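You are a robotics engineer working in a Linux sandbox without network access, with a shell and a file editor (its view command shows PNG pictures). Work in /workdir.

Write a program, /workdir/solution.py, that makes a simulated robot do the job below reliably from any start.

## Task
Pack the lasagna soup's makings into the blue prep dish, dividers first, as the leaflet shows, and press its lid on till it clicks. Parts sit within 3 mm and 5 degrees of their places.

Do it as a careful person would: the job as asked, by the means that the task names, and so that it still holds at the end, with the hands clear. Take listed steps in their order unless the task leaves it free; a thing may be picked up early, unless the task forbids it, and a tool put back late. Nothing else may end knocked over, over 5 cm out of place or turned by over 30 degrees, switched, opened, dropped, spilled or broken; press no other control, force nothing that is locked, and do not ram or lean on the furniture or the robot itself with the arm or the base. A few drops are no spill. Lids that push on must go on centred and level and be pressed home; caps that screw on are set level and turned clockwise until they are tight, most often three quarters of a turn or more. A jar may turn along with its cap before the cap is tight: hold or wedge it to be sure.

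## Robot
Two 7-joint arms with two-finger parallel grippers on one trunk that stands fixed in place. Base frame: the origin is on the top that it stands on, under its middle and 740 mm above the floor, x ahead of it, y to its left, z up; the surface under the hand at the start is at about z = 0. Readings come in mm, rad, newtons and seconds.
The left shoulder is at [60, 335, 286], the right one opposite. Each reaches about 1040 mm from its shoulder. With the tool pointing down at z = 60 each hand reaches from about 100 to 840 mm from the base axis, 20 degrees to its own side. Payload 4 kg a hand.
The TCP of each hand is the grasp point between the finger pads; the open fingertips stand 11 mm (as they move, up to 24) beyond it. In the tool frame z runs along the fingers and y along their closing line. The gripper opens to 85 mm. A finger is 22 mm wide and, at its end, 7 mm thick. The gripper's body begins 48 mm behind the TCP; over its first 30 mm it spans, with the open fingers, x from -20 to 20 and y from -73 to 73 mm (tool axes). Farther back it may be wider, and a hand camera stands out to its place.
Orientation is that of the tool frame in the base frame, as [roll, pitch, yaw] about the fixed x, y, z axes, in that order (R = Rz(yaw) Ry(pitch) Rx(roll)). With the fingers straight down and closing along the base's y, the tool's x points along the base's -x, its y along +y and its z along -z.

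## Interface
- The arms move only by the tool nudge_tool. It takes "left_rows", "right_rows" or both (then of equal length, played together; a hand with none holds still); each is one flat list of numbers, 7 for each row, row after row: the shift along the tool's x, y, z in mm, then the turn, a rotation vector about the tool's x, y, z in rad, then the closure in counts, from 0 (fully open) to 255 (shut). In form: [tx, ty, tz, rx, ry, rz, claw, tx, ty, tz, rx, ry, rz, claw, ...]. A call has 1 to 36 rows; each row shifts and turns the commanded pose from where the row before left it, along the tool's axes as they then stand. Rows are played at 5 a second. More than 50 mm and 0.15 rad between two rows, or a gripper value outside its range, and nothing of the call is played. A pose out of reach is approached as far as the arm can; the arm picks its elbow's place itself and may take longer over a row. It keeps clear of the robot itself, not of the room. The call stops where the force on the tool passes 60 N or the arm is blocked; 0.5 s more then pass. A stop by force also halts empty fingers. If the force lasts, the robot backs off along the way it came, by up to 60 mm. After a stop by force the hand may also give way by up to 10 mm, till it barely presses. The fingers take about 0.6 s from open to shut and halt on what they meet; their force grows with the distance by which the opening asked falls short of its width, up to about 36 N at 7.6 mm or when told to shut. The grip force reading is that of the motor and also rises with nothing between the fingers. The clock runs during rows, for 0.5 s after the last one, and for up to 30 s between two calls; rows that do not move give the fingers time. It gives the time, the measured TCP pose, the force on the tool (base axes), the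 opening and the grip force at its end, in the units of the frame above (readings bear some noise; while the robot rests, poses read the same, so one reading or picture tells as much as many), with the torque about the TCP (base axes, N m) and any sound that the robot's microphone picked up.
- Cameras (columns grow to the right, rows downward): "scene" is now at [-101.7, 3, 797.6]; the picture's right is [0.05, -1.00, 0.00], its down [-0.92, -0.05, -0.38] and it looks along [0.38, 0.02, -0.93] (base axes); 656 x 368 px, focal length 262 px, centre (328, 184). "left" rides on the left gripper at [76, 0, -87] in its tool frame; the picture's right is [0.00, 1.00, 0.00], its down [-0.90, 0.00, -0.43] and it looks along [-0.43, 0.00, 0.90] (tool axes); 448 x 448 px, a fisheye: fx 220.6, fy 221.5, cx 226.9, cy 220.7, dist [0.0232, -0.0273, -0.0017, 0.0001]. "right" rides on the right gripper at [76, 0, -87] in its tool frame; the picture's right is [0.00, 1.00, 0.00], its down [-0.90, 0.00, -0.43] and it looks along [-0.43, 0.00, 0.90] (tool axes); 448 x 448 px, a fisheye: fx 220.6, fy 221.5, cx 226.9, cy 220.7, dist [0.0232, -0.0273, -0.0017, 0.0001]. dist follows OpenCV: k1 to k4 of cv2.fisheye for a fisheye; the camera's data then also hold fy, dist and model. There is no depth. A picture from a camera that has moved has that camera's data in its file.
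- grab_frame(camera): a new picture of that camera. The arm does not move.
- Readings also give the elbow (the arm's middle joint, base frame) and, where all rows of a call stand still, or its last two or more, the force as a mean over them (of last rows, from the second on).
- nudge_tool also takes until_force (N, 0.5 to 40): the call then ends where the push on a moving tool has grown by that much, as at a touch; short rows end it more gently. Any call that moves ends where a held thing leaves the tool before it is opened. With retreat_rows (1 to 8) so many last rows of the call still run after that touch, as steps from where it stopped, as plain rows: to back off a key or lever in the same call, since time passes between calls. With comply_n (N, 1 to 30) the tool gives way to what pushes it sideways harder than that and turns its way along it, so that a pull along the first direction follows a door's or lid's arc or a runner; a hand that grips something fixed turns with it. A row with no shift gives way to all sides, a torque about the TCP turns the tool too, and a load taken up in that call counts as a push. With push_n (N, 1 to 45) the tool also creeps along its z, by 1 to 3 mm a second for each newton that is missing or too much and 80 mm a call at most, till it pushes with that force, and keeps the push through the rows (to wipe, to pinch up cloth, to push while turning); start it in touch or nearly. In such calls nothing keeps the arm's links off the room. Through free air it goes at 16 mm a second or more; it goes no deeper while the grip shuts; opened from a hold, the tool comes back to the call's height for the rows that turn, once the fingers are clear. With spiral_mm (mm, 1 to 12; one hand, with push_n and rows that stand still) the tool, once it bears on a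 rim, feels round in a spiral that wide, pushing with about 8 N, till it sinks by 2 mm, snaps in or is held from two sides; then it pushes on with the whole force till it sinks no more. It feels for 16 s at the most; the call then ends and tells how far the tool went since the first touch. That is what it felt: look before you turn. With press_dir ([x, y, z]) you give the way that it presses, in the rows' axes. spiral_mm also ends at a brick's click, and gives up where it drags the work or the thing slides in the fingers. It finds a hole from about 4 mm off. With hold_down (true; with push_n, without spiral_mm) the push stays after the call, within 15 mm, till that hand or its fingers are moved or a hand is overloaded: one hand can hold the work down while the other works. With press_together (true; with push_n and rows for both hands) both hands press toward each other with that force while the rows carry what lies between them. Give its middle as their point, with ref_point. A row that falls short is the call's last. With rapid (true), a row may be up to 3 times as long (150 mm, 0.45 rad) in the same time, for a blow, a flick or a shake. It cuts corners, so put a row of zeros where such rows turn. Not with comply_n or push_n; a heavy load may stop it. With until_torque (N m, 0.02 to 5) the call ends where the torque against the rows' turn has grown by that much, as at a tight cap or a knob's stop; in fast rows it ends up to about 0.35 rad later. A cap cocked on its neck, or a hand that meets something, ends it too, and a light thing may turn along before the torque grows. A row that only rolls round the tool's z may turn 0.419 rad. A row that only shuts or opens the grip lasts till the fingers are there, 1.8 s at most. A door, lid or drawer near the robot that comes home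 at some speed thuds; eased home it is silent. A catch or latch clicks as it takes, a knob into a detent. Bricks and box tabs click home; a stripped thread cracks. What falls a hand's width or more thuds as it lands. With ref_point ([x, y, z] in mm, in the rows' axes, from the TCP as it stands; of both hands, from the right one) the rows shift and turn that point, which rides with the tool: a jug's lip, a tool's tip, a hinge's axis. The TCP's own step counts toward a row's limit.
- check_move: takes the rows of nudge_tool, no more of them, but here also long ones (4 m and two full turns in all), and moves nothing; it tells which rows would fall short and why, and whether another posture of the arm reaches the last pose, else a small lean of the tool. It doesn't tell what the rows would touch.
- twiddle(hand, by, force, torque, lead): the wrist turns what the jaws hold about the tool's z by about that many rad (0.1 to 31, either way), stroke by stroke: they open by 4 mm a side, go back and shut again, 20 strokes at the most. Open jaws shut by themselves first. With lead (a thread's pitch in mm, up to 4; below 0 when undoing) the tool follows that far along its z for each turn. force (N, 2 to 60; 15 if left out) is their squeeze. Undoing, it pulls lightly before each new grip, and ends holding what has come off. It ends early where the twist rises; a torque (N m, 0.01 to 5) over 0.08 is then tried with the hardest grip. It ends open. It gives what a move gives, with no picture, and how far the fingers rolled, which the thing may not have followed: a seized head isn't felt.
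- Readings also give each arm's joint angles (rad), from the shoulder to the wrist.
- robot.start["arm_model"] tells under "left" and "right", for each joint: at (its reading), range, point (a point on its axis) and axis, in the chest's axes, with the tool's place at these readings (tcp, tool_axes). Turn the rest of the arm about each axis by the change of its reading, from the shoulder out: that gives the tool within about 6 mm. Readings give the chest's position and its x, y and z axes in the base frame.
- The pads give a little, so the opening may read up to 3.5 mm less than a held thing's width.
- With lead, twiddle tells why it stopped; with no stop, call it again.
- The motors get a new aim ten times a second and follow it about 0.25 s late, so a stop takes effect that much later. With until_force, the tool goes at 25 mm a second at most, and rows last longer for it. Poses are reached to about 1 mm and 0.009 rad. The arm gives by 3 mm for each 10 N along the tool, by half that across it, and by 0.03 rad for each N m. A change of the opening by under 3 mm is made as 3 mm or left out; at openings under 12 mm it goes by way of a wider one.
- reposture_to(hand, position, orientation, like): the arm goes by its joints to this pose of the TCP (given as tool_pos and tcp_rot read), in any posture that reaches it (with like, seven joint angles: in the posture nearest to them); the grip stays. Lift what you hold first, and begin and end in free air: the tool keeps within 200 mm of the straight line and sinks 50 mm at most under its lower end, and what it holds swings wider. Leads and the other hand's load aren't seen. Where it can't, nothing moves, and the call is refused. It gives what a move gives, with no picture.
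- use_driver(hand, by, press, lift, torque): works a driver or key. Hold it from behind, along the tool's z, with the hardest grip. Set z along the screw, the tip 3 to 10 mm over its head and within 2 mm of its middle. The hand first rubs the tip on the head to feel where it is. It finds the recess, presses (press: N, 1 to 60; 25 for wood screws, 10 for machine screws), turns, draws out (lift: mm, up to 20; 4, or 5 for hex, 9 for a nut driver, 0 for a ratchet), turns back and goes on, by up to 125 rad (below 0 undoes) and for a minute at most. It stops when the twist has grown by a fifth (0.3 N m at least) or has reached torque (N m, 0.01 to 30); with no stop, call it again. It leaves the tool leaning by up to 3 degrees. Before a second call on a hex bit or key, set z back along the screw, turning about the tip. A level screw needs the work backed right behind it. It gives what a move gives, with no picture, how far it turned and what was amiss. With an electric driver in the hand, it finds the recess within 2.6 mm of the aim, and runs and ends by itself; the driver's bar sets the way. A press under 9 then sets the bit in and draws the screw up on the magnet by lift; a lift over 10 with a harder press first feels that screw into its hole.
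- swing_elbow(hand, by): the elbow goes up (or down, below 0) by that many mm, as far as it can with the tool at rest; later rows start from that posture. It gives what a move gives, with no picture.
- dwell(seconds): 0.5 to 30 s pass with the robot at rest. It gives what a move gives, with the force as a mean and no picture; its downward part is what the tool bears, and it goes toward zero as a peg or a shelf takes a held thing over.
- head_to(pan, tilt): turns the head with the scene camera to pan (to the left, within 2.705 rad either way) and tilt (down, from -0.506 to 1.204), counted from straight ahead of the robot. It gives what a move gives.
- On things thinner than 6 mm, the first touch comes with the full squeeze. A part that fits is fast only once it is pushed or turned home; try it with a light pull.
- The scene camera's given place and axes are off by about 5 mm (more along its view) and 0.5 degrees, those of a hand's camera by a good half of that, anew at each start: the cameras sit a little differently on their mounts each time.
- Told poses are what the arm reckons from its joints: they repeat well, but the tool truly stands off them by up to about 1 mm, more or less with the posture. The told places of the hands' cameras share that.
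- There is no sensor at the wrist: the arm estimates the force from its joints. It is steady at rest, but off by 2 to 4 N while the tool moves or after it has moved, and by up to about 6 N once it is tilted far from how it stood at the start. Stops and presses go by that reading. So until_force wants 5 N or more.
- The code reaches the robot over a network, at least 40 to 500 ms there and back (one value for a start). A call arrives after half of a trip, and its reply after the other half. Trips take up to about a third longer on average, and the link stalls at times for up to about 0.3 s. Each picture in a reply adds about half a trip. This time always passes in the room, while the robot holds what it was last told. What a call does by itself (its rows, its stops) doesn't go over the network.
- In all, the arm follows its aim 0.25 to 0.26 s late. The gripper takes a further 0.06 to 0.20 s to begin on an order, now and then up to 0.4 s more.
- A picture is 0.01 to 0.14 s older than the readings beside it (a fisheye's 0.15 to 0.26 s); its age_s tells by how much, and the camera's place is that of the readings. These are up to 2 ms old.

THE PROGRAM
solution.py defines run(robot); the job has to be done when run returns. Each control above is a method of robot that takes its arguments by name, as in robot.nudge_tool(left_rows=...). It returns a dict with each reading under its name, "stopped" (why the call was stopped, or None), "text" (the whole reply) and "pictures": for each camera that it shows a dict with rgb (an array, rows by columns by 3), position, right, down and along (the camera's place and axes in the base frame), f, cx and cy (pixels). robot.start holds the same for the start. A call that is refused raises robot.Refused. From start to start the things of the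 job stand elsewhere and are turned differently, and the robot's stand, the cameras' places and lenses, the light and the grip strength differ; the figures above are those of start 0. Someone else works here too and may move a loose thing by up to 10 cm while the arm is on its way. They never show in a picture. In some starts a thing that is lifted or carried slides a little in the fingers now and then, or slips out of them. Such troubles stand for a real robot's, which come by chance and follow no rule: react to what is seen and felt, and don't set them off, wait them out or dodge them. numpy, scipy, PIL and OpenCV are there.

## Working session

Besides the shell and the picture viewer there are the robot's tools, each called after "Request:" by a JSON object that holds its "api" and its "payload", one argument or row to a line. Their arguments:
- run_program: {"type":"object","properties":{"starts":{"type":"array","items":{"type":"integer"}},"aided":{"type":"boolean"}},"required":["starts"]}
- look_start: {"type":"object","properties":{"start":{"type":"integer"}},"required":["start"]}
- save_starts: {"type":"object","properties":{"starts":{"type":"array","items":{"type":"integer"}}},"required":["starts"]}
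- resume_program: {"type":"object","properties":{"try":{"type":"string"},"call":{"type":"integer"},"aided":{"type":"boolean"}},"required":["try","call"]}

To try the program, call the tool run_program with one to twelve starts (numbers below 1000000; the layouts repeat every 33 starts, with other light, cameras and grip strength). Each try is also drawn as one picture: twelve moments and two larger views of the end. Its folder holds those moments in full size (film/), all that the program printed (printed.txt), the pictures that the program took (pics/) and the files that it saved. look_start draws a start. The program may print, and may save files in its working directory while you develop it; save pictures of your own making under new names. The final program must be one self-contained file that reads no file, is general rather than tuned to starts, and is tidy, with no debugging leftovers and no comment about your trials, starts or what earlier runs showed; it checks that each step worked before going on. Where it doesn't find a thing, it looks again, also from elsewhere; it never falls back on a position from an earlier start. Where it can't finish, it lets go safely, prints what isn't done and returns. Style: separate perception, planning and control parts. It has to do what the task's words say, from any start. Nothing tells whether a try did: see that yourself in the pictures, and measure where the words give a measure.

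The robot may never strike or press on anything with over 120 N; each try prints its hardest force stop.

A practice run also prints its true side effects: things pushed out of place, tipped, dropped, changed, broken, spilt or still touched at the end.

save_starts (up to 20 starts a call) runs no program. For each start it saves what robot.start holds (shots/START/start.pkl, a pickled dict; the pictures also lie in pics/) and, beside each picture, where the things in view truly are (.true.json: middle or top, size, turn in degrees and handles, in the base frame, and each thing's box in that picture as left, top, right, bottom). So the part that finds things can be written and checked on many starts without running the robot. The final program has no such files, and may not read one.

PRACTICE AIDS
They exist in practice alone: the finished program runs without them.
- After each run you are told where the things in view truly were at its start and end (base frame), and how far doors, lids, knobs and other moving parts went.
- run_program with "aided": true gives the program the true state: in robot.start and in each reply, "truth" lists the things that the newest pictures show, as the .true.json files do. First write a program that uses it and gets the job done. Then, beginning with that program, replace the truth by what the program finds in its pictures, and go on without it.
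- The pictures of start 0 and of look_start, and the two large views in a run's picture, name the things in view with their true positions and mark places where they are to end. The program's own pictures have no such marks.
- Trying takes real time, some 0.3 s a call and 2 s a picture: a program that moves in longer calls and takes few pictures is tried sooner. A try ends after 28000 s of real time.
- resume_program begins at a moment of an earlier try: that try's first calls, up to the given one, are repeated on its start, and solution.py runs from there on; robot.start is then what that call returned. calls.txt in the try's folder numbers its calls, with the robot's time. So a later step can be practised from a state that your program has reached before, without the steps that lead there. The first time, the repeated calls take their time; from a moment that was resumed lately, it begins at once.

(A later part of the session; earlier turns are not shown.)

```bash
cd /workdir; ls; ls src dev; wc -l src/*; cat dev/mk.sh; cat src/a_geometry.py src/b_things.py
```

```text
dev
pics
runs
shots
solution.py
src
src_old1
src_old2
start0
view
dev:
cal006.pkl
col.py
data.py
dishcal.py
dropstat.py
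ds.py
ed.py
explore_base.py
fcal.py
fing.py
goon.py
gripmask.pkl
lay.py
leaf.py
leaf2.py
leafmean.npy
mk.sh
mks.sh
plantest.py
pre.py
pv.py
rec.py
s1.py
s10.py
s11.py
s12.py
s13.py
s14.py
s15.py
s16.py
s17.py
s18.py
s2.py
s3.py
s4.py
s5.py
s6.py
s7.py
s8.py
s9.py
slides.py
slips.py
state.py
stub.py
t1.py
tk.py
trace.py
v1.py
v2.py
v3.py
v4.py
v5.py
v6.py
v7.py
x1.py
x10.py
x11.py
x12.py
x13.py
x2.py
x3.py
x4.py
x5.py
x6.py
x7.py
x8.py
x9.py
xlib.py

src:
a_geometry.py
b_things.py
c_camera.py
d_eyes.py
d_looks.py
e_arm.py
f_plan.py
g_control.py
h_job.py
   157 src/a_geometry.py
   146 src/b_things.py
   298 src/c_camera.py
   239 src/d_eyes.py
   204 src/d_looks.py
   112 src/e_arm.py
   336 src/f_plan.py
   105 src/g_control.py
   494 src/h_job.py
  2091 total
#!/bin/bash
# usage: mk.sh [extra dev files...]  (no args: with recorder;  "final": clean)
cd /workdir
S="src/a_geometry.py src/b_things.py src/c_camera.py src/d_looks.py src/d_eyes.py src/e_arm.py src/f_plan.py src/g_control.py src/h_job.py"
if [ "$1" = final ]; then cat $S > solution.py; else cat $S dev/rec.py "$@" > solution.py; fi
python -c "import ast,sys; ast.parse(open('solution.py').read())" && python -m pyflakes solution.py 2>/dev/null | head; wc -l solution.py
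"""Pack the lasagna soup's makings into the blue prep dish and press its lid on.

Parts of this file: geometry, the things of the job, perception, planning, control, the job.
Lengths are in mm and angles in rad. A pose is a 4 x 4 matrix, in the base frame unless told otherwise.
"""
import itertools
from contextlib import suppress
from dataclasses import dataclass, replace
from functools import cache, cached_property

import cv2
import numpy as np
from scipy import ndimage
from scipy.spatial import ConvexHull
from scipy.spatial.transform import Rotation

# ======================================================================================================
# Geometry
# ======================================================================================================

X, Y, Z = np.eye(3)


def unit(v):
    return v / np.maximum(np.linalg.norm(v, axis=-1, keepdims=True), 1e-12)


def wrap(angle, period=2 * np.pi):
    return (angle + period / 2) % period - period / 2


def rotation(rotvec):
    return cv2.Rodrigues(np.array(rotvec, float))[0]


def rotvec_of(matrix):
    return Rotation.from_matrix(matrix[:3, :3]).as_rotvec()


def pose_of(position=(0, 0, 0), rotvec=(0, 0, 0)):
    pose = np.eye(4)
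    pose[:3, :3], pose[:3, 3] = rotation(rotvec), position
    return pose


def flat_pose(x, y, z=0.0, yaw=0.0):
    return pose_of((x, y, z), Z * yaw)


def inverse(pose):
    out = np.eye(4)
    out[:3, :3] = pose[:3, :3].T
    out[:3, 3] = -out[:3, :3] @ pose[:3, 3]
    return out


def moved(pose, points):
    return np.asarray(points, float) @ pose[:3, :3].T + pose[:3, 3]


def shifted(pose, shift):
    out = pose.copy()
    out[:3, 3] += shift
    return out


def at_height(pose, z):
    return shifted(pose, Z * (z - pose[2, 3]))


def yaw_of(pose):
    return np.arctan2(-pose[0, 1], pose[1, 1])


def tilt_of(pose):
    return np.arccos(np.clip(pose[2, 2], -1, 1))


def apart(a, b):
    """Distance and angle between two poses."""
    return np.linalg.norm(a[:3, 3] - b[:3, 3]), np.linalg.norm(rotvec_of(a[:3, :3].T @ b[:3, :3]))


def box_points(xs, ys, zs):
    return np.array(list(itertools.product(xs, ys, zs)), float)


def ring_points(half_x, half_y, radius, z, per_corner=6):
    """A rounded rectangle, counter-clockwise from above; a circle where the radius is the half size."""
    out = []
    for k, (sx, sy) in enumerate(((1, 1), (-1, 1), (-1, -1), (1, -1))):
        for a in (k + (np.arange(per_corner) + 0.5) / per_corner) * np.pi / 2:
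            reach = radius / np.cos(np.pi / 4 / per_corner)
            out.append((sx * (half_x - radius) + reach * np.cos(a), sy * (half_y - radius) + reach * np.sin(a), z))
    return np.array(out)


def segment_gaps(a0, a1, b0, b1):
    """Shortest distances between segments a and b; the arguments broadcast."""
    da, db, w = a1 - a0, b1 - b0, a0 - b0
    aa, bb, ab = (da * da).sum(-1) + 1e-9, (db * db).sum(-1) + 1e-9, (da * db).sum(-1)
    aw, bw = (da * w).sum(-1), (db * w).sum(-1)
    s = np.clip((ab * bw - bb * aw) / np.maximum(aa * bb - ab * ab, 1e-6), 0, 1)
    t = np.clip((ab * s + bw) / bb, 0, 1)
    s = np.clip((ab * t - aw) / aa, 0, 1)
    return np.linalg.norm(w + s[..., None] * da - t[..., None] * db, axis=-1)


class Solid:
    """A convex body, given by points."""

    def __init__(self, points, planes=None):
        self.points = np.asarray(points, float)
        if planes is None:
            planes = np.unique(np.round(ConvexHull(self.points).equations, 5), axis=0)
        self.planes = planes

    def at(self, pose):
        return Solid(moved(pose, self.points), self.planes @ inverse(pose))

    def gaps(self, points):
        """How far points lie outside (never more than the true distance); below 0 inside."""
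        return (points @ self.planes[:, :3].T + self.planes[:, 3]).max(-1)

    def hides(self, eye, points, margin):
        """Whether the body, grown by margin, lies between the eye and each point."""
        start = self.planes[:, :3] @ eye + self.planes[:, 3] - margin
        slope = (points - eye) @ self.planes[:, :3].T
        with np.errstate(divide="ignore", invalid="ignore"):
            t = -start / slope
        enter = np.where(slope < 0, t, 0).max(-1)
        leave = np.where(slope >= 0, t, 1).min(-1)
        return np.maximum(enter, 0) < np.minimum(leave, 1)


class Backdrop:
    """A body that spoils the edges of whatever is seen in front of it, too."""

    def __init__(self, body):
        self.body = body

    def hides(self, eye, points, margin):
        return self.body.hides(eye, eye + 4 * (points - eye), margin)


class Rod:
    """A segment with a radius."""

    def __init__(self, a, b, radius):
        self.a, self.b, self.radius = np.asarray(a, float), np.asarray(b, float), radius

    def gaps(self, points):
        return segment_gaps(points, points, self.a, self.b) - self.radius

    def hides(self, eye, points, margin):
        return segment_gaps(eye, points, self.a, self.b) < self.radius + margin


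# ======================================================================================================
# The things of the job
# ======================================================================================================

FLOOR, DIVIDER_TOP, RIM = 6.0, 54.0, 58.0  # heights in the dish
PLATE = 5.0  # the height at which the sausages wait
CROSSING = 30.0  # where the dividers cross, along the dish from its middle
SLOT = 24.0  # from the holder's middle to each of its slots
SKIRT, LID_TOP, KNOB = 8.0, 11.0, 34.0  # the lid's inner depth, the height of its plate, its knob's width
SHEET_FOOT, SHEET_TOP = np.array([0, -96.5, 0]), np.array([0, 44.5, 265])  # the leaflet's slope
FULL_TURN, HALF_TURN, ROUND = 2 * np.pi, np.pi, 0.0


def block(length, width, height, x=0.0, y=0.0, z=0.0):
    return Solid(box_points((x - length / 2, x + length / 2), (y - width / 2, y + width / 2), (z, z + height)))


def frustum(foot_radius, top_radius, low, high):
    return Solid(np.vstack([ring_points(r, r, r, z, 4) for r, z in ((foot_radius, low), (top_radius, high))]))


@dataclass(eq=False)
class Thing:
    """A thing's frame lies under its middle, with x along it. The dish's x points to its small compartments."""
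    name: str
    shape: str
    size: tuple
    period: float  # it looks the same after this turn
    place: np.ndarray = None  # its pose in the dish, as the leaflet shows it
    solids: list = None
    rest: float = 0.0  # the height of its underside where it waits
    pose: np.ndarray = None  # where it was last seen
    sided: bool = False  # whether it is known which way round it stands
    packed: bool = False
    lost: bool = False  # it is somewhere near `pose`, any way up
    first_pose: np.ndarray = None
    attempts: int = 0  # to take it

    def __post_init__(self):
        self.solids = self.solids or [block(*self.size)]

    @property
    def is_divider(self):
        return self.shape in ("long", "short")

    @property
    def middle(self):
        return pose_of(Z * self.size[2] / 2)

    @property
    def corners(self):
        return np.vstack([solid.points for solid in self.solids])

    def bodies(self, pose=None):
        return [solid.at(self.pose if pose is None else pose) for solid in self.solids]

    def spun(self, pose, rotvec):
        return pose @ self.middle @ pose_of(rotvec=rotvec) @ inverse(self.middle)

    def righted(self, pose):
        """Of the poses that look like `pose`, the most upright one, with its y as level as can be."""
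        axis, count = (Z, 360) if self.period == ROUND else (X, {"sausage": 360, "noodles": 2}.get(self.shape, 1))
        return max((self.spun(pose, axis * FULL_TURN * k / count) for k in range(count)), key=lambda p: p[2, 2] - abs(p[2, 1]))

    def nearest_alike(self, pose, to):
        """Of the poses that look like `pose`, the one that is turned most like `to`."""
        turn = yaw_of(inverse(pose) @ to)
        return pose @ flat_pose(0, 0, 0, turn - wrap(turn, self.period) if self.period else turn)


class Kit:
    """All things of the job; `parts` go into the dish in this order."""

    def __init__(self):
        walls = [block(220, 5, RIM, y=y) for y in (-77.5, 77.5)] + [block(5, 160, RIM, x=x) for x in (-107.5, 107.5)]
        stand = np.array([end + X * x for end in (SHEET_FOOT, SHEET_TOP, -SHEET_FOOT) for x in (-210, 210)])
        tub = [frustum(23, 27.5, 0, 42)]
        link = [Solid(np.vstack([ring_points(r, r, r, way * x, 3)[:, [2, 0, 1]] + 14 * Z
                                 for x, r in ((41, 13.7), (50, 10.5), (54.5, 4)) for way in (-1, 1)]))]
        self.dish = Thing("prep dish", "dish", (220, 160, RIM), FULL_TURN, solids=walls)
        self.leaflet = Thing("leaflet", "leaflet", (420, 193, 265), FULL_TURN, solids=[Solid(stand)])
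        self.holder = Thing("divider holder", "holder", (100, 84, 20), FULL_TURN)
        self.parts = [
            Thing("long divider", "long", (209, 4, 48), FULL_TURN, flat_pose(0, 0, FLOOR), rest=FLOOR),
            Thing("short divider", "short", (149, 4, 48), HALF_TURN, flat_pose(CROSSING, 0, FLOOR, np.pi / 2), rest=FLOOR),
            Thing("first sausage", "sausage", (109, 29, 28), HALF_TURN, flat_pose(-38, 54, FLOOR), link, PLATE),
            Thing("second sausage", "sausage", (109, 29, 28), HALF_TURN, flat_pose(-38, 22, FLOOR), link, PLATE),
            Thing("noodle bundle", "noodles", (114, 50, 26), HALF_TURN, flat_pose(-38, -38, FLOOR)),
            Thing("onion tub", "onion", (55, 55, 42), ROUND, flat_pose(68, 38, FLOOR, -np.pi / 4), tub),
            Thing("spinach tub", "spinach", (55, 55, 42), ROUND, flat_pose(68, -38, FLOOR, np.pi / 4), tub)]
        self.lid = Thing("lid", "lid", (229, 169, 33), HALF_TURN, flat_pose(0, 0, RIM - SKIRT),
                         [block(229, 169, LID_TOP), frustum(KNOB / 2, KNOB / 2, LID_TOP, 33)])
        self.things = [self.leaflet, self.dish, self.holder, *self.parts, self.lid]

    def known(self, but=()):
        return [thing for thing in self.things if thing.pose is not None and not thing.lost and thing not in but]

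    def goal(self, part):
        return self.dish.pose @ part.place

    def filled_dish(self):
        return [self.dish, *(thing for thing in self.things if thing.packed)]

    def twins(self, thing):
        return [part for part in self.parts if part.shape == thing.shape and part is not thing and not part.packed]

    def in_dish(self, part):
        """Where a part's middle is in the dish's frame; None if it is not in or over the dish."""
        middle = (inverse(self.dish.pose) @ part.pose @ part.middle)[:3, 3]
        return middle if (np.abs(middle[:2]) < np.array(self.dish.size[:2]) / 2).all() else None

    def lies_well(self, part):
        """Whether a part stands upright, as it does when it waits or is packed."""
        return tilt_of(part.pose) < 1e-3 and part.pose[2, 3] < FLOOR + 1

    def in_own_compartment(self, part):
        middle = self.in_dish(part)
        return middle is not None and self.lies_well(part) and not part.is_divider \
            and ((middle[:2] - [CROSSING, 0]) * (part.place[:2, 3] - [CROSSING, 0]) > 0).all()

    def rest_on(self, part, pose):
        """Note a part that was found lying anyhow. Where it is about flat on a known level, it is taken to lie on it."""
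        part.pose, part.lost = pose, False
        x, y, z = (pose @ part.middle)[:3, 3]
        levels = [0.0] + [PLATE] * (part.shape == "sausage") + [FLOOR] * part.is_divider
        levels = levels if self.in_dish(part) is None else [FLOOR]
        for roll in (0, np.pi / 2, -np.pi / 2) if part.is_divider else [0]:
            upright, half = part.spun(pose, X * roll), part.size[1 if roll else 2] / 2
            level = min(levels, key=lambda level: abs(level + half - z))
            if abs(level + half - z) < 4 and tilt_of(upright) < (0.16 if part.period == ROUND or part.is_divider else 0.07):
                part.pose = part.spun(flat_pose(x, y, level + half - part.size[2] / 2, yaw_of(upright)), -X * roll)
                part.rest = level

    def note(self, thing, pose):
        """Note where a thing is seen. What is packed goes along with the dish."""
        if thing is self.dish and thing.pose is not None:
            pose = replace(thing, period=HALF_TURN).nearest_alike(pose, thing.pose)
            for part in self.things:
                if part.packed:
                    part.pose = pose @ inverse(thing.pose) @ part.pose
        if thing is self.holder:
            for divider, side in zip(self.parts, (SLOT, -SLOT)):
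                divider.pose = pose @ flat_pose(0, side, divider.rest)
        thing.pose, thing.lost = pose, False
        thing.first_pose = pose if thing.first_pose is None else thing.first_pose
```

```bash
cd /workdir; cat src/h_job.py
```

```text
# ======================================================================================================
# The job
# ======================================================================================================

TRIES = 10
LOOKOUTS = [(330, 230), (330, -230), (150, 400), (150, 60), (200, -400), (520, 400), (520, -400), (560, 0), (720, 100)]
WELL_PLACED, PLACED, WELL_TURNED = 2.2, 2.8, np.radians(3.5)  # as measured, with a margin for the measure's error


@dataclass
class Load:
    """A part in a hand."""
    part: Thing
    hand: str
    grip: np.ndarray  # the tool's pose in the part's frame
    fingers: Handling | Clasp
    source: np.ndarray = None  # where it may be put back
    place: np.ndarray = None  # its pose in the dish, the way round that suits the arm


class Job:
    def __init__(self, robot):
        self.kit, self.body = Kit(), Body(robot)
        self.planner = Planner(self.body.arms, self.kit, self.body.posture)
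        self.eyes = Eyes(self.body, self.kit, robot.start["pictures"])
        self.load = None

    def do(self):
        self.survey()
        self.insist(self.inspect_dish, self.kit.dish)
        for part in self.kit.parts:
            self.insist(self.pack, part)
        self.insist(self.close, self.kit.lid)

    def insist(self, step, thing):
        """Repeat a step till it works."""
        for _ in range(TRIES):
            try:
                return step(thing)
            except Setback as setback:
                print(f"{thing.name}: {setback}")
                self.let_go()
        raise Unfinished(f"too many setbacks with the {thing.name}")

    # ---- Getting about

    def travel(self, hand, posture):
        """Bring an arm to a posture by the first route that the robot accepts; False where there is none."""
        balls, carried = hand_balls(min(self.body.gap(hand), OPEN)), []
        if self.load and self.load.hand == hand:
            balls, carried = np.vstack([balls, load_balls(self.load.part, self.load.grip)]), [self.load.part]
        for refusals in range(4):
            if np.abs(posture - self.body.posture(hand)).max() < 0.01:
                return True
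            route = next(itertools.islice(self.planner.routes(hand, posture, balls, carried), refusals, None), None)
            if route is None:
                break
            if all(self.body.swing(hand, stop) for stop in route):
                return True
        return False

    def park(self, hand):
        parked = self.planner.parked(hand)
        if np.abs(parked - self.body.posture(hand))[[1, 3, 5]].max() > 0.1:
            self.body.rise(hand, CARRY)
            self.travel(hand, parked)

    def bring(self, hand, posture):
        """Bring an arm to a posture, with the other one out of its way."""
        self.body.rise(hand, CARRY)
        self.park(other(hand))
        return self.travel(hand, posture)

    def stand(self, highs, lows, gap, costs=0.0, hands=HANDS, ignore=()):
        """Bring a hand to one of the high poses, from which it can go on to the low one; gives the hand and the index."""
        for hand, index, posture in self.planner.stands(highs, lows, costs, hands, hand_balls(gap), ignore)[:6]:
            if self.bring(hand, posture):
                return hand, index
        raise Setback("no hand gets there")

    def hover(self, poses, costs=0.0):
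        """Bring the load over one of the poses of the tool; gives its index."""
        load = self.load
        return self.stand(overhead(poses), np.array(poses), load.fingers.width + 4, costs, [load.hand],
                          [load.part, *self.kit.filled_dish()])[1]

    # ---- Looking

    def survey(self):
        for hand in (*HANDS, HANDS[0]):
            self.park(hand)
        self.body.turn_head(0.0, 1.05)
        self.eyes.search([thing for thing in self.kit.things if not thing.is_divider], [self.eyes.look("scene"), *self.eyes.first_views])
        if self.kit.leaflet.pose is None:
            self.eyes.search([self.kit.leaflet], [self.examine(flat_pose(330, 0), 400)])

    def examine(self, spot, height, turns=12):
        """A view of a spot from above, by whichever hand gets there most easily, in one of so many even turns."""
        leans = [(yaw_of(spot) + FULL_TURN * k / turns, lean) for k in range(turns) for lean in (0.0, -0.3, 0.3, -0.6)]
        poses = np.array([tool_pose([*spot[:2, 3], 0], *lean) @ pose_of((-45, 0, -height)) for lean in leans])
        hand, _ = self.stand(poses, poses, OPEN, [4 * abs(lean) for _, lean in leans])
        self.body.grip(hand, OPEN)
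        self.body.settle()
        return self.eyes.look(hand)

    def views_of(self, spots, height):
        """Yield views of those of the spots that a hand gets to."""
        for spot in spots:
            with suppress(Setback):
                yield self.examine(spot, height)

    def overviews(self, last):
        """Yield views of the whole table, beginning where a thing was last."""
        spots = [flat_pose(*spot) for spot in LOOKOUTS]
        if last is not None:
            spots.sort(key=lambda spot: apart(spot, last)[0])
            yield from self.views_of([last], 260)
        for hand in HANDS:
            self.park(hand)
        yield self.eyes.look("scene")
        yield from self.views_of(spots, 330)

    def find(self, part):
        """Look for a part, any way up: around where it was, then all over the table."""
        last, tried = part.pose, []
        for view in self.overviews(last):
            for spot in self.eyes.suspects(part, view)[:3] + ([] if last is None else [at_height(last, 0)]):
                if all(apart(spot, done)[0] > 40 for done in tried):
                    tried.append(spot)
                    if self.locate(part, spot):
                        return
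        raise Unfinished(f"the {part.name} is nowhere to be seen")

    def locate(self, part, spot):
        """Look at a spot from three sides; tells whether the part lies there."""
        views = list(self.views_of([shifted(spot, offset) for offset in circle(60, 0, 3)], 180))
        if views and apart(spot, self.kit.dish.pose)[0] < 130:
            self.eyes.follow(self.kit.dish, min(views, key=lambda view: apart(view.pose, self.kit.dish.pose)[0]))
        pose = self.eyes.locate(part, views, spot) if len(views) > 1 else None
        if pose is not None:
            self.kit.rest_on(part, pose)
        return pose is not None

    def inspect_dish(self, dish):
        """Measure the dish and learn which way round it stands; gives the view of it."""
        overviews = self.overviews(dish.pose)
        for _ in range(6):
            before = dish.pose
            view = None if before is None else self.examine(before, 160, 4)
            if view is None or not self.eyes.follow(dish, view):
                if not any(self.eyes.search([dish], [view]) for view in overviews):
                    raise Unfinished("the dish is nowhere to be seen")
            elif apart(dish.pose, before)[0] < 40 and self.eyes.orient(dish, view):
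                return view
        raise Setback("it cannot be made out")

    # ---- Taking

    def fetch(self, part):
        """Get a part into a hand, held as it is to go into the dish."""
        for _ in range(5):
            part.attempts += 1
            if part.pose is None or part.lost:
                self.find(part)
            plan = self.approach(part) if self.kit.lies_well(part) and part.attempts % 5 else None
            if plan is None:
                self.rescue(part)
                if part.is_divider:
                    return self.hand_over()
                self.set_down()
                continue
            view = self.eyes.look(plan.hand)
            part.lost = not (self.eyes.follow(part, view) and self.eyes.orient(part, view))
            source = part.nearest_alike(part.pose, plan.source)
            distance, angle = apart(source, plan.source)
            if not part.lost and distance < 20 and angle < 0.2 and self.take(part, plan, source):
                return
        raise Setback("it does not stay where it was seen")

    def approach(self, part):
        """Bring a hand over a part, by the best plan that the robot can follow; None where there is none."""
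        for plan in self.planner.plans(part)[:10]:
            if self.bring(plan.hand, plan.posture):
                self.body.grip(plan.hand, plan.opening)
                if self.body.can_reach(plan.hand, plan.source @ plan.grip):
                    self.body.settle()
                    return plan
        return None

    def take(self, part, plan, source):
        """Go down to a part, make sure that it is between the fingers, grip and lift it. False if it has moved."""
        body, hand, target = self.body, plan.hand, source @ plan.grip
        body.line(hand, at_height(target, body.aim[hand][2, 3]))
        seen = self.eyes.measure(part, self.eyes.look(hand), source) if body.feel(hand, target) else None
        if seen is None or apart(seen, source)[0] > 5:
            body.rise(hand, CARRY)
            return False
        part.pose = source = at_height(seen, source[2, 3])
        if apart(source @ plan.grip, body.tool(hand))[0] > 1:
            body.line(hand, source @ plan.grip)
        self.lift(Load(part, hand, plan.grip, HANDLING[part.shape], source if self.kit.in_dish(part) is None else None))
        return True

    def lift(self, load, height=CARRY):
        self.body.grip(load.hand, load.fingers.squeeze)
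        self.load = load
        self.check_grip()
        self.body.rise(load.hand, height)
        self.check_grip()

    def holds(self):
        """Whether the load is still in the fingers. If not, it is noted as lost under the hand."""
        load, gap = self.load, self.body.gap(self.load.hand)
        if max(load.fingers.squeeze + 1.5, load.fingers.width - 5) < gap < load.fingers.width + 4:
            return True
        self.load, load.part.lost = None, True
        load.part.pose = flat_pose(*(self.body.tool(load.hand) @ inverse(load.grip))[:2, 3])
        self.body.grip(load.hand, min(gap + 6, OPEN))
        return False

    def check_grip(self):
        if not self.holds():
            raise Setback("it is not in the fingers")

    def release(self):
        body, load, self.load = self.body, self.load, None
        load.part.pose = body.tool(load.hand) @ inverse(load.grip)
        body.grip(load.hand, body.gap(load.hand) + (12 if load.part.is_divider else 4))
        body.rise(load.hand, CARRY)

    # ---- Things that lie awkwardly

    def rescue(self, part):
        """Take a part in whichever way a hand gets to it. Where none does, drag it clear for the next try."""
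        body = self.body
        for clasp in CLASPS[part.shape]:
            grips, costs = loose_grips(part, clasp)
            picks = part.pose @ grips
            try:
                hand, index = self.stand(backed_off(picks, 110), picks, clasp.opening, costs, ignore=[part])
            except Setback:
                continue
            body.grip(hand, clasp.opening)
            body.line(hand, backed_off(picks[index], 70))
            body.feel(hand, picks[index])
            if apart(body.tool(hand), picks[index])[0] > 3:
                body.line(hand, backed_off(picks[index], 110))
                break
            return self.lift(Load(part, hand, grips[index], clasp), CARRY + 40)
        part.lost = True
        self.drag(part, self.planner.roomier(part))
        raise Setback("there was no room for the fingers")

    def set_down(self):
        """Put the load back where it was, or else on a free spot, as upright as can be."""
        body, load = self.body, self.load
        poses = list(self.planner.resting_poses(load.part, load.grip, load.fingers.width + 4, body.tool(load.hand)[:2, 3]))
        costs = [9.0] * len(poses)
        if load.source is not None:
            poses, costs = [*poses, load.source], [*costs, 0.0]
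        pose = poses[self.hover(np.array(poses) @ load.grip, costs)]
        self.check_grip()
        body.line(load.hand, at_height(pose @ load.grip, body.aim[load.hand][2, 3]))
        body.feel(load.hand, shifted(pose @ load.grip, -Z))
        self.release()
        self.kit.rest_on(load.part, pose)
        load.part.lost = not self.kit.lies_well(load.part)

    def hand_over(self):
        """Let the other hand take the held divider by its top, unless it is held by it."""
        body, load, part = self.body, self.load, self.load.part
        if lean_of(load.grip) < 0.7:
            return
        giver, taker = load.hand, other(load.hand)
        for pose, grip, giving, taking in self.planner.meetings(part, giver, load.grip)[:6]:
            if self.bring(giver, giving) and body.line(giver, pose @ load.grip):
                self.check_grip()
                part.pose = pose
                body.grip(taker, HANDOVER_OPENING)
                if self.travel(taker, taking) and body.feel(taker, pose @ grip):
                    break
                body.line(taker, backed_off(body.aim[taker], 110))
        else:
            raise Setback("the hands do not meet")
        body.grip(taker, HANDLING[part.shape].squeeze)
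        self.load = Load(part, taker, grip, HANDLING[part.shape])
        body.grip(giver, load.fingers.width + 24)
        body.line(giver, backed_off(body.aim[giver], 70))
        self.check_grip()

    def drag(self, part, target, by_wall=0.0):
        """Press on a part with the fingers shut and drag it to the target; gives the hand."""
        body, heights = self.body, np.arange(0.0, 160)
        above = at_height(part.pose @ part.middle, 0)[:3, 3] + heights[:, None] * Z
        top = heights[np.min([solid.gaps(above) for solid in part.bodies()], 0) < 0.5].max()
        path = [at_height(target @ flat_pose(*stop), top - 5 + fingertip(0)) for stop in dragging(part, target, by_wall)]
        turns = np.array([tool_pose((0, 0, 0), turn) for turn in (np.pi / 2, -np.pi / 2, 0, np.pi)])
        hand, index = self.stand(overhead(path[0] @ turns), path[0] @ turns, 0, [0, 0, 2, 2], ignore=[part, *self.kit.filled_dish()])
        body.grip(hand, 0)
        body.line(hand, overhead([path[0] @ turns[index]])[0])
        if body.feel(hand, shifted(path[0] @ turns[index], Z * 8)):
            for stop in path:
                body.line(hand, stop @ turns[index], 3.0)
        body.rise(hand, CARRY)
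        return hand

    # ---- Putting into the dish

    def carry(self, part):
        """Take a part and bring it over the dish."""
        self.fetch(part)
        load, places = self.load, places_for(part)
        load.place = places[self.hover([release_pose(part, self.kit.dish.pose @ place, load.grip) for place in places])]

    def line_up(self):
        """Bring the load just over its place, going by pictures of it and of the dish; gives where to let it go."""
        body, load, dish = self.body, self.load, self.kit.dish
        for _ in range(7):
            body.settle()
            self.check_grip()
            view = self.eyes.look(load.hand)
            grip = self.eyes.measure_grip(load.part, view, load.grip)
            if grip is None:
                raise Setback("it has shifted in the fingers")
            load.grip = grip
            if not self.eyes.follow(dish, view, load) and not self.eyes.search([dish], [view, self.eyes.look("scene")]):
                raise Setback("the dish is not to be seen")
            target = release_pose(load.part, dish.pose @ load.place, grip)
            near = ready_pose(load.part, target, grip)
            distance, angle = apart(near, body.tool(load.hand))
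            if distance < 2.0 and angle < 0.015:
                return target
            distance = apart(at_height(near, 0), at_height(body.tool(load.hand), 0))[0]
            if distance > 12 or angle > 0.1:
                body.rise(load.hand, CARRY)
            if distance > 25 or angle > 0.25:
                self.hover([target])
            elif not (body.line(load.hand, at_height(near, body.aim[load.hand][2, 3])) and body.feel(load.hand, near)):
                raise Setback("something is in the way over the dish")
        raise Setback("it does not come to lie over its place")

    def lower(self, beyond):
        """Lower the load to where it is let go, and feel `beyond` that for the dish."""
        body, hand = self.body, self.load.hand
        for _ in range(3):
            target = self.line_up()
            body.line(hand, at_height(target, body.aim[hand][2, 3]))
            body.feel(hand, shifted(target, -Z * beyond))
            if body.tool(hand)[2, 3] < target[2, 3] + 3.5:
                return
            body.rise(hand, CARRY)
        raise Setback("it does not go in")

    def thread(self):
        """Slide the held divider down its grooves to the dish's floor."""
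        body, load = self.body, self.load
        for _ in range(4):
            target = self.line_up()
            *steps, last = threading(load.part, target, load.grip)
            if all(body.feel(load.hand, step) for step in steps):
                body.feel(load.hand, last, FIRM)
            self.check_grip()
            if body.tool(load.hand)[2, 3] < target[2, 3] + 2.5:
                return
            self.square()
        raise Setback("it does not go in")

    def square(self):
        """Press the held divider's lower edge on the dish's rim, so that it sits level in the fingers again."""
        body, load, dish = self.body, self.load, self.kit.dish
        on_rim = dish.pose @ pose_of((0, 77.5, RIM - FLOOR) if load.part.shape == "long" else (77.5, 0, RIM - FLOOR)) @ load.place
        body.rise(load.hand, CARRY + 15)
        body.line(load.hand, at_height(on_rim @ load.grip, CARRY + 15))
        if not body.feel(load.hand, shifted(on_rim @ load.grip, -Z * 9), FIRM):
            load.grip = inverse(on_rim) @ body.tool(load.hand)
        body.line(load.hand, shifted(body.aim[load.hand], Z * 9))

    def pack(self, part):
        """Bring a part to its place from wherever it is."""
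        if part.pose is None or part.lost:
            self.find(part)
        if part.packed or self.kit.in_own_compartment(part):
            part.packed = True
            for neighbour in self.kit.parts[:self.kit.parts.index(part) + 1]:
                if neighbour.shape == part.shape:
                    self.correct(neighbour)
            return
        self.carry(part)
        hand = self.load.hand
        if part.is_divider:
            self.thread()
        else:
            self.lower(0.0 if HANDLING[part.shape].lowest_tips else 2.0)
        self.release()
        part.pose, part.packed = self.kit.goal(part), True
        self.correct(part, hand)

    def misplacement(self, part, view):
        """How far a packed part lies from its place, as a distance and an angle; None if it isn't seen there."""
        seen = self.eyes.measure_in_dish(part, view) if self.eyes.follow(self.kit.dish, view) or part is self.kit.lid else None
        if seen is None:
            return None
        part.pose = part.nearest_alike(seen, self.kit.goal(part))
        return apart(part.pose, self.kit.goal(part))

    def look_at_place(self, part, hand=None):
        """The misplacement of a packed part, as seen by a hand that is over it, or else from other sides."""
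        if hand:
            self.body.grip(hand, OPEN)
        miss = hand and self.misplacement(part, self.eyes.look(hand))
        for height in (130, 200):
            miss = miss or self.misplacement(part, self.examine(self.kit.goal(part), height, 4))
        if not miss:
            part.packed, part.lost = False, True
            raise Setback(f"the {part.name} is not at its place")
        return miss

    def correct(self, part, hand=None):
        """Make sure that a packed part lies at its place; drag it there if need be."""
        for allowed in [WELL_PLACED] * 3 + [PLACED] * 3:
            distance, angle = self.look_at_place(part, hand)
            if distance < (PLACED if part.is_divider else allowed) and angle < WELL_TURNED:
                return
            if part.is_divider:
                break
            goal = self.kit.goal(part) if part.period else at_height(self.kit.dish.pose @ pose_of(part.place[:3, 3]), FLOOR)
            hand = self.drag(part, goal, wall_beside(part, part.place) * (angle > WELL_TURNED))
        part.packed, part.lost = False, True
        raise Setback(f"the {part.name} stays beside its place")

    def check_contents(self):
        view = self.inspect_dish(self.kit.dish)
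        misses = [self.misplacement(part, view) if part.packed else None for part in self.kit.parts]
        for part, miss in zip(self.kit.parts, misses):
            if miss is None or miss[0] > PLACED or miss[1] > WELL_TURNED:
                self.insist(self.pack, part)

    def close(self, lid):
        """Check the dish's contents, set the lid on and press it till it clicks."""
        body = self.body
        if lid.lost:
            self.find(lid)
        if lid.pose is not None and lid.pose[2, 3] > FLOOR:
            self.rescue(lid)
            self.set_down()
        self.check_contents()
        self.carry(lid)
        self.lower(0.0)
        hand = self.load.hand
        body.heard.clear()
        for _ in range(3):
            body.line(hand, shifted(body.aim[hand], -Z * 40), 2.0, until_force=40.0)
            if "snap" in body.heard:
                break
        else:
            raise Setback("it does not click")
        self.release()
        lid.pose, lid.packed = self.kit.goal(lid), True
        body.grip(hand, OPEN)

    # ---- Giving up a try

    def let_go(self):
        """Put down what is held and bring the hands up."""
        body = self.body
        body.settle()
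        if self.load and self.holds():
            part = self.load.part
            with suppress(Setback):
                self.set_down()
            if self.load and self.holds():
                body.feel(self.load.hand, at_height(body.aim[self.load.hand], 20))
                self.release()
            part.lost = True
        for hand in HANDS:
            body.rise(hand, CARRY)

    def withdraw(self):
        self.let_go()
        for hand in HANDS:
            self.body.rise(hand, CARRY + 60)


def run(robot):
    job = Job(robot)
    try:
        job.do()
    except (Unfinished, Setback, robot.Refused) as trouble:
        left = [thing.name for thing in (*job.kit.parts, job.kit.lid) if not thing.packed]
        print(f"Not finished: {trouble}. Not in place: {', '.join(left)}.")
    else:
        print("All is packed and the lid is on.")
    job.withdraw()
```

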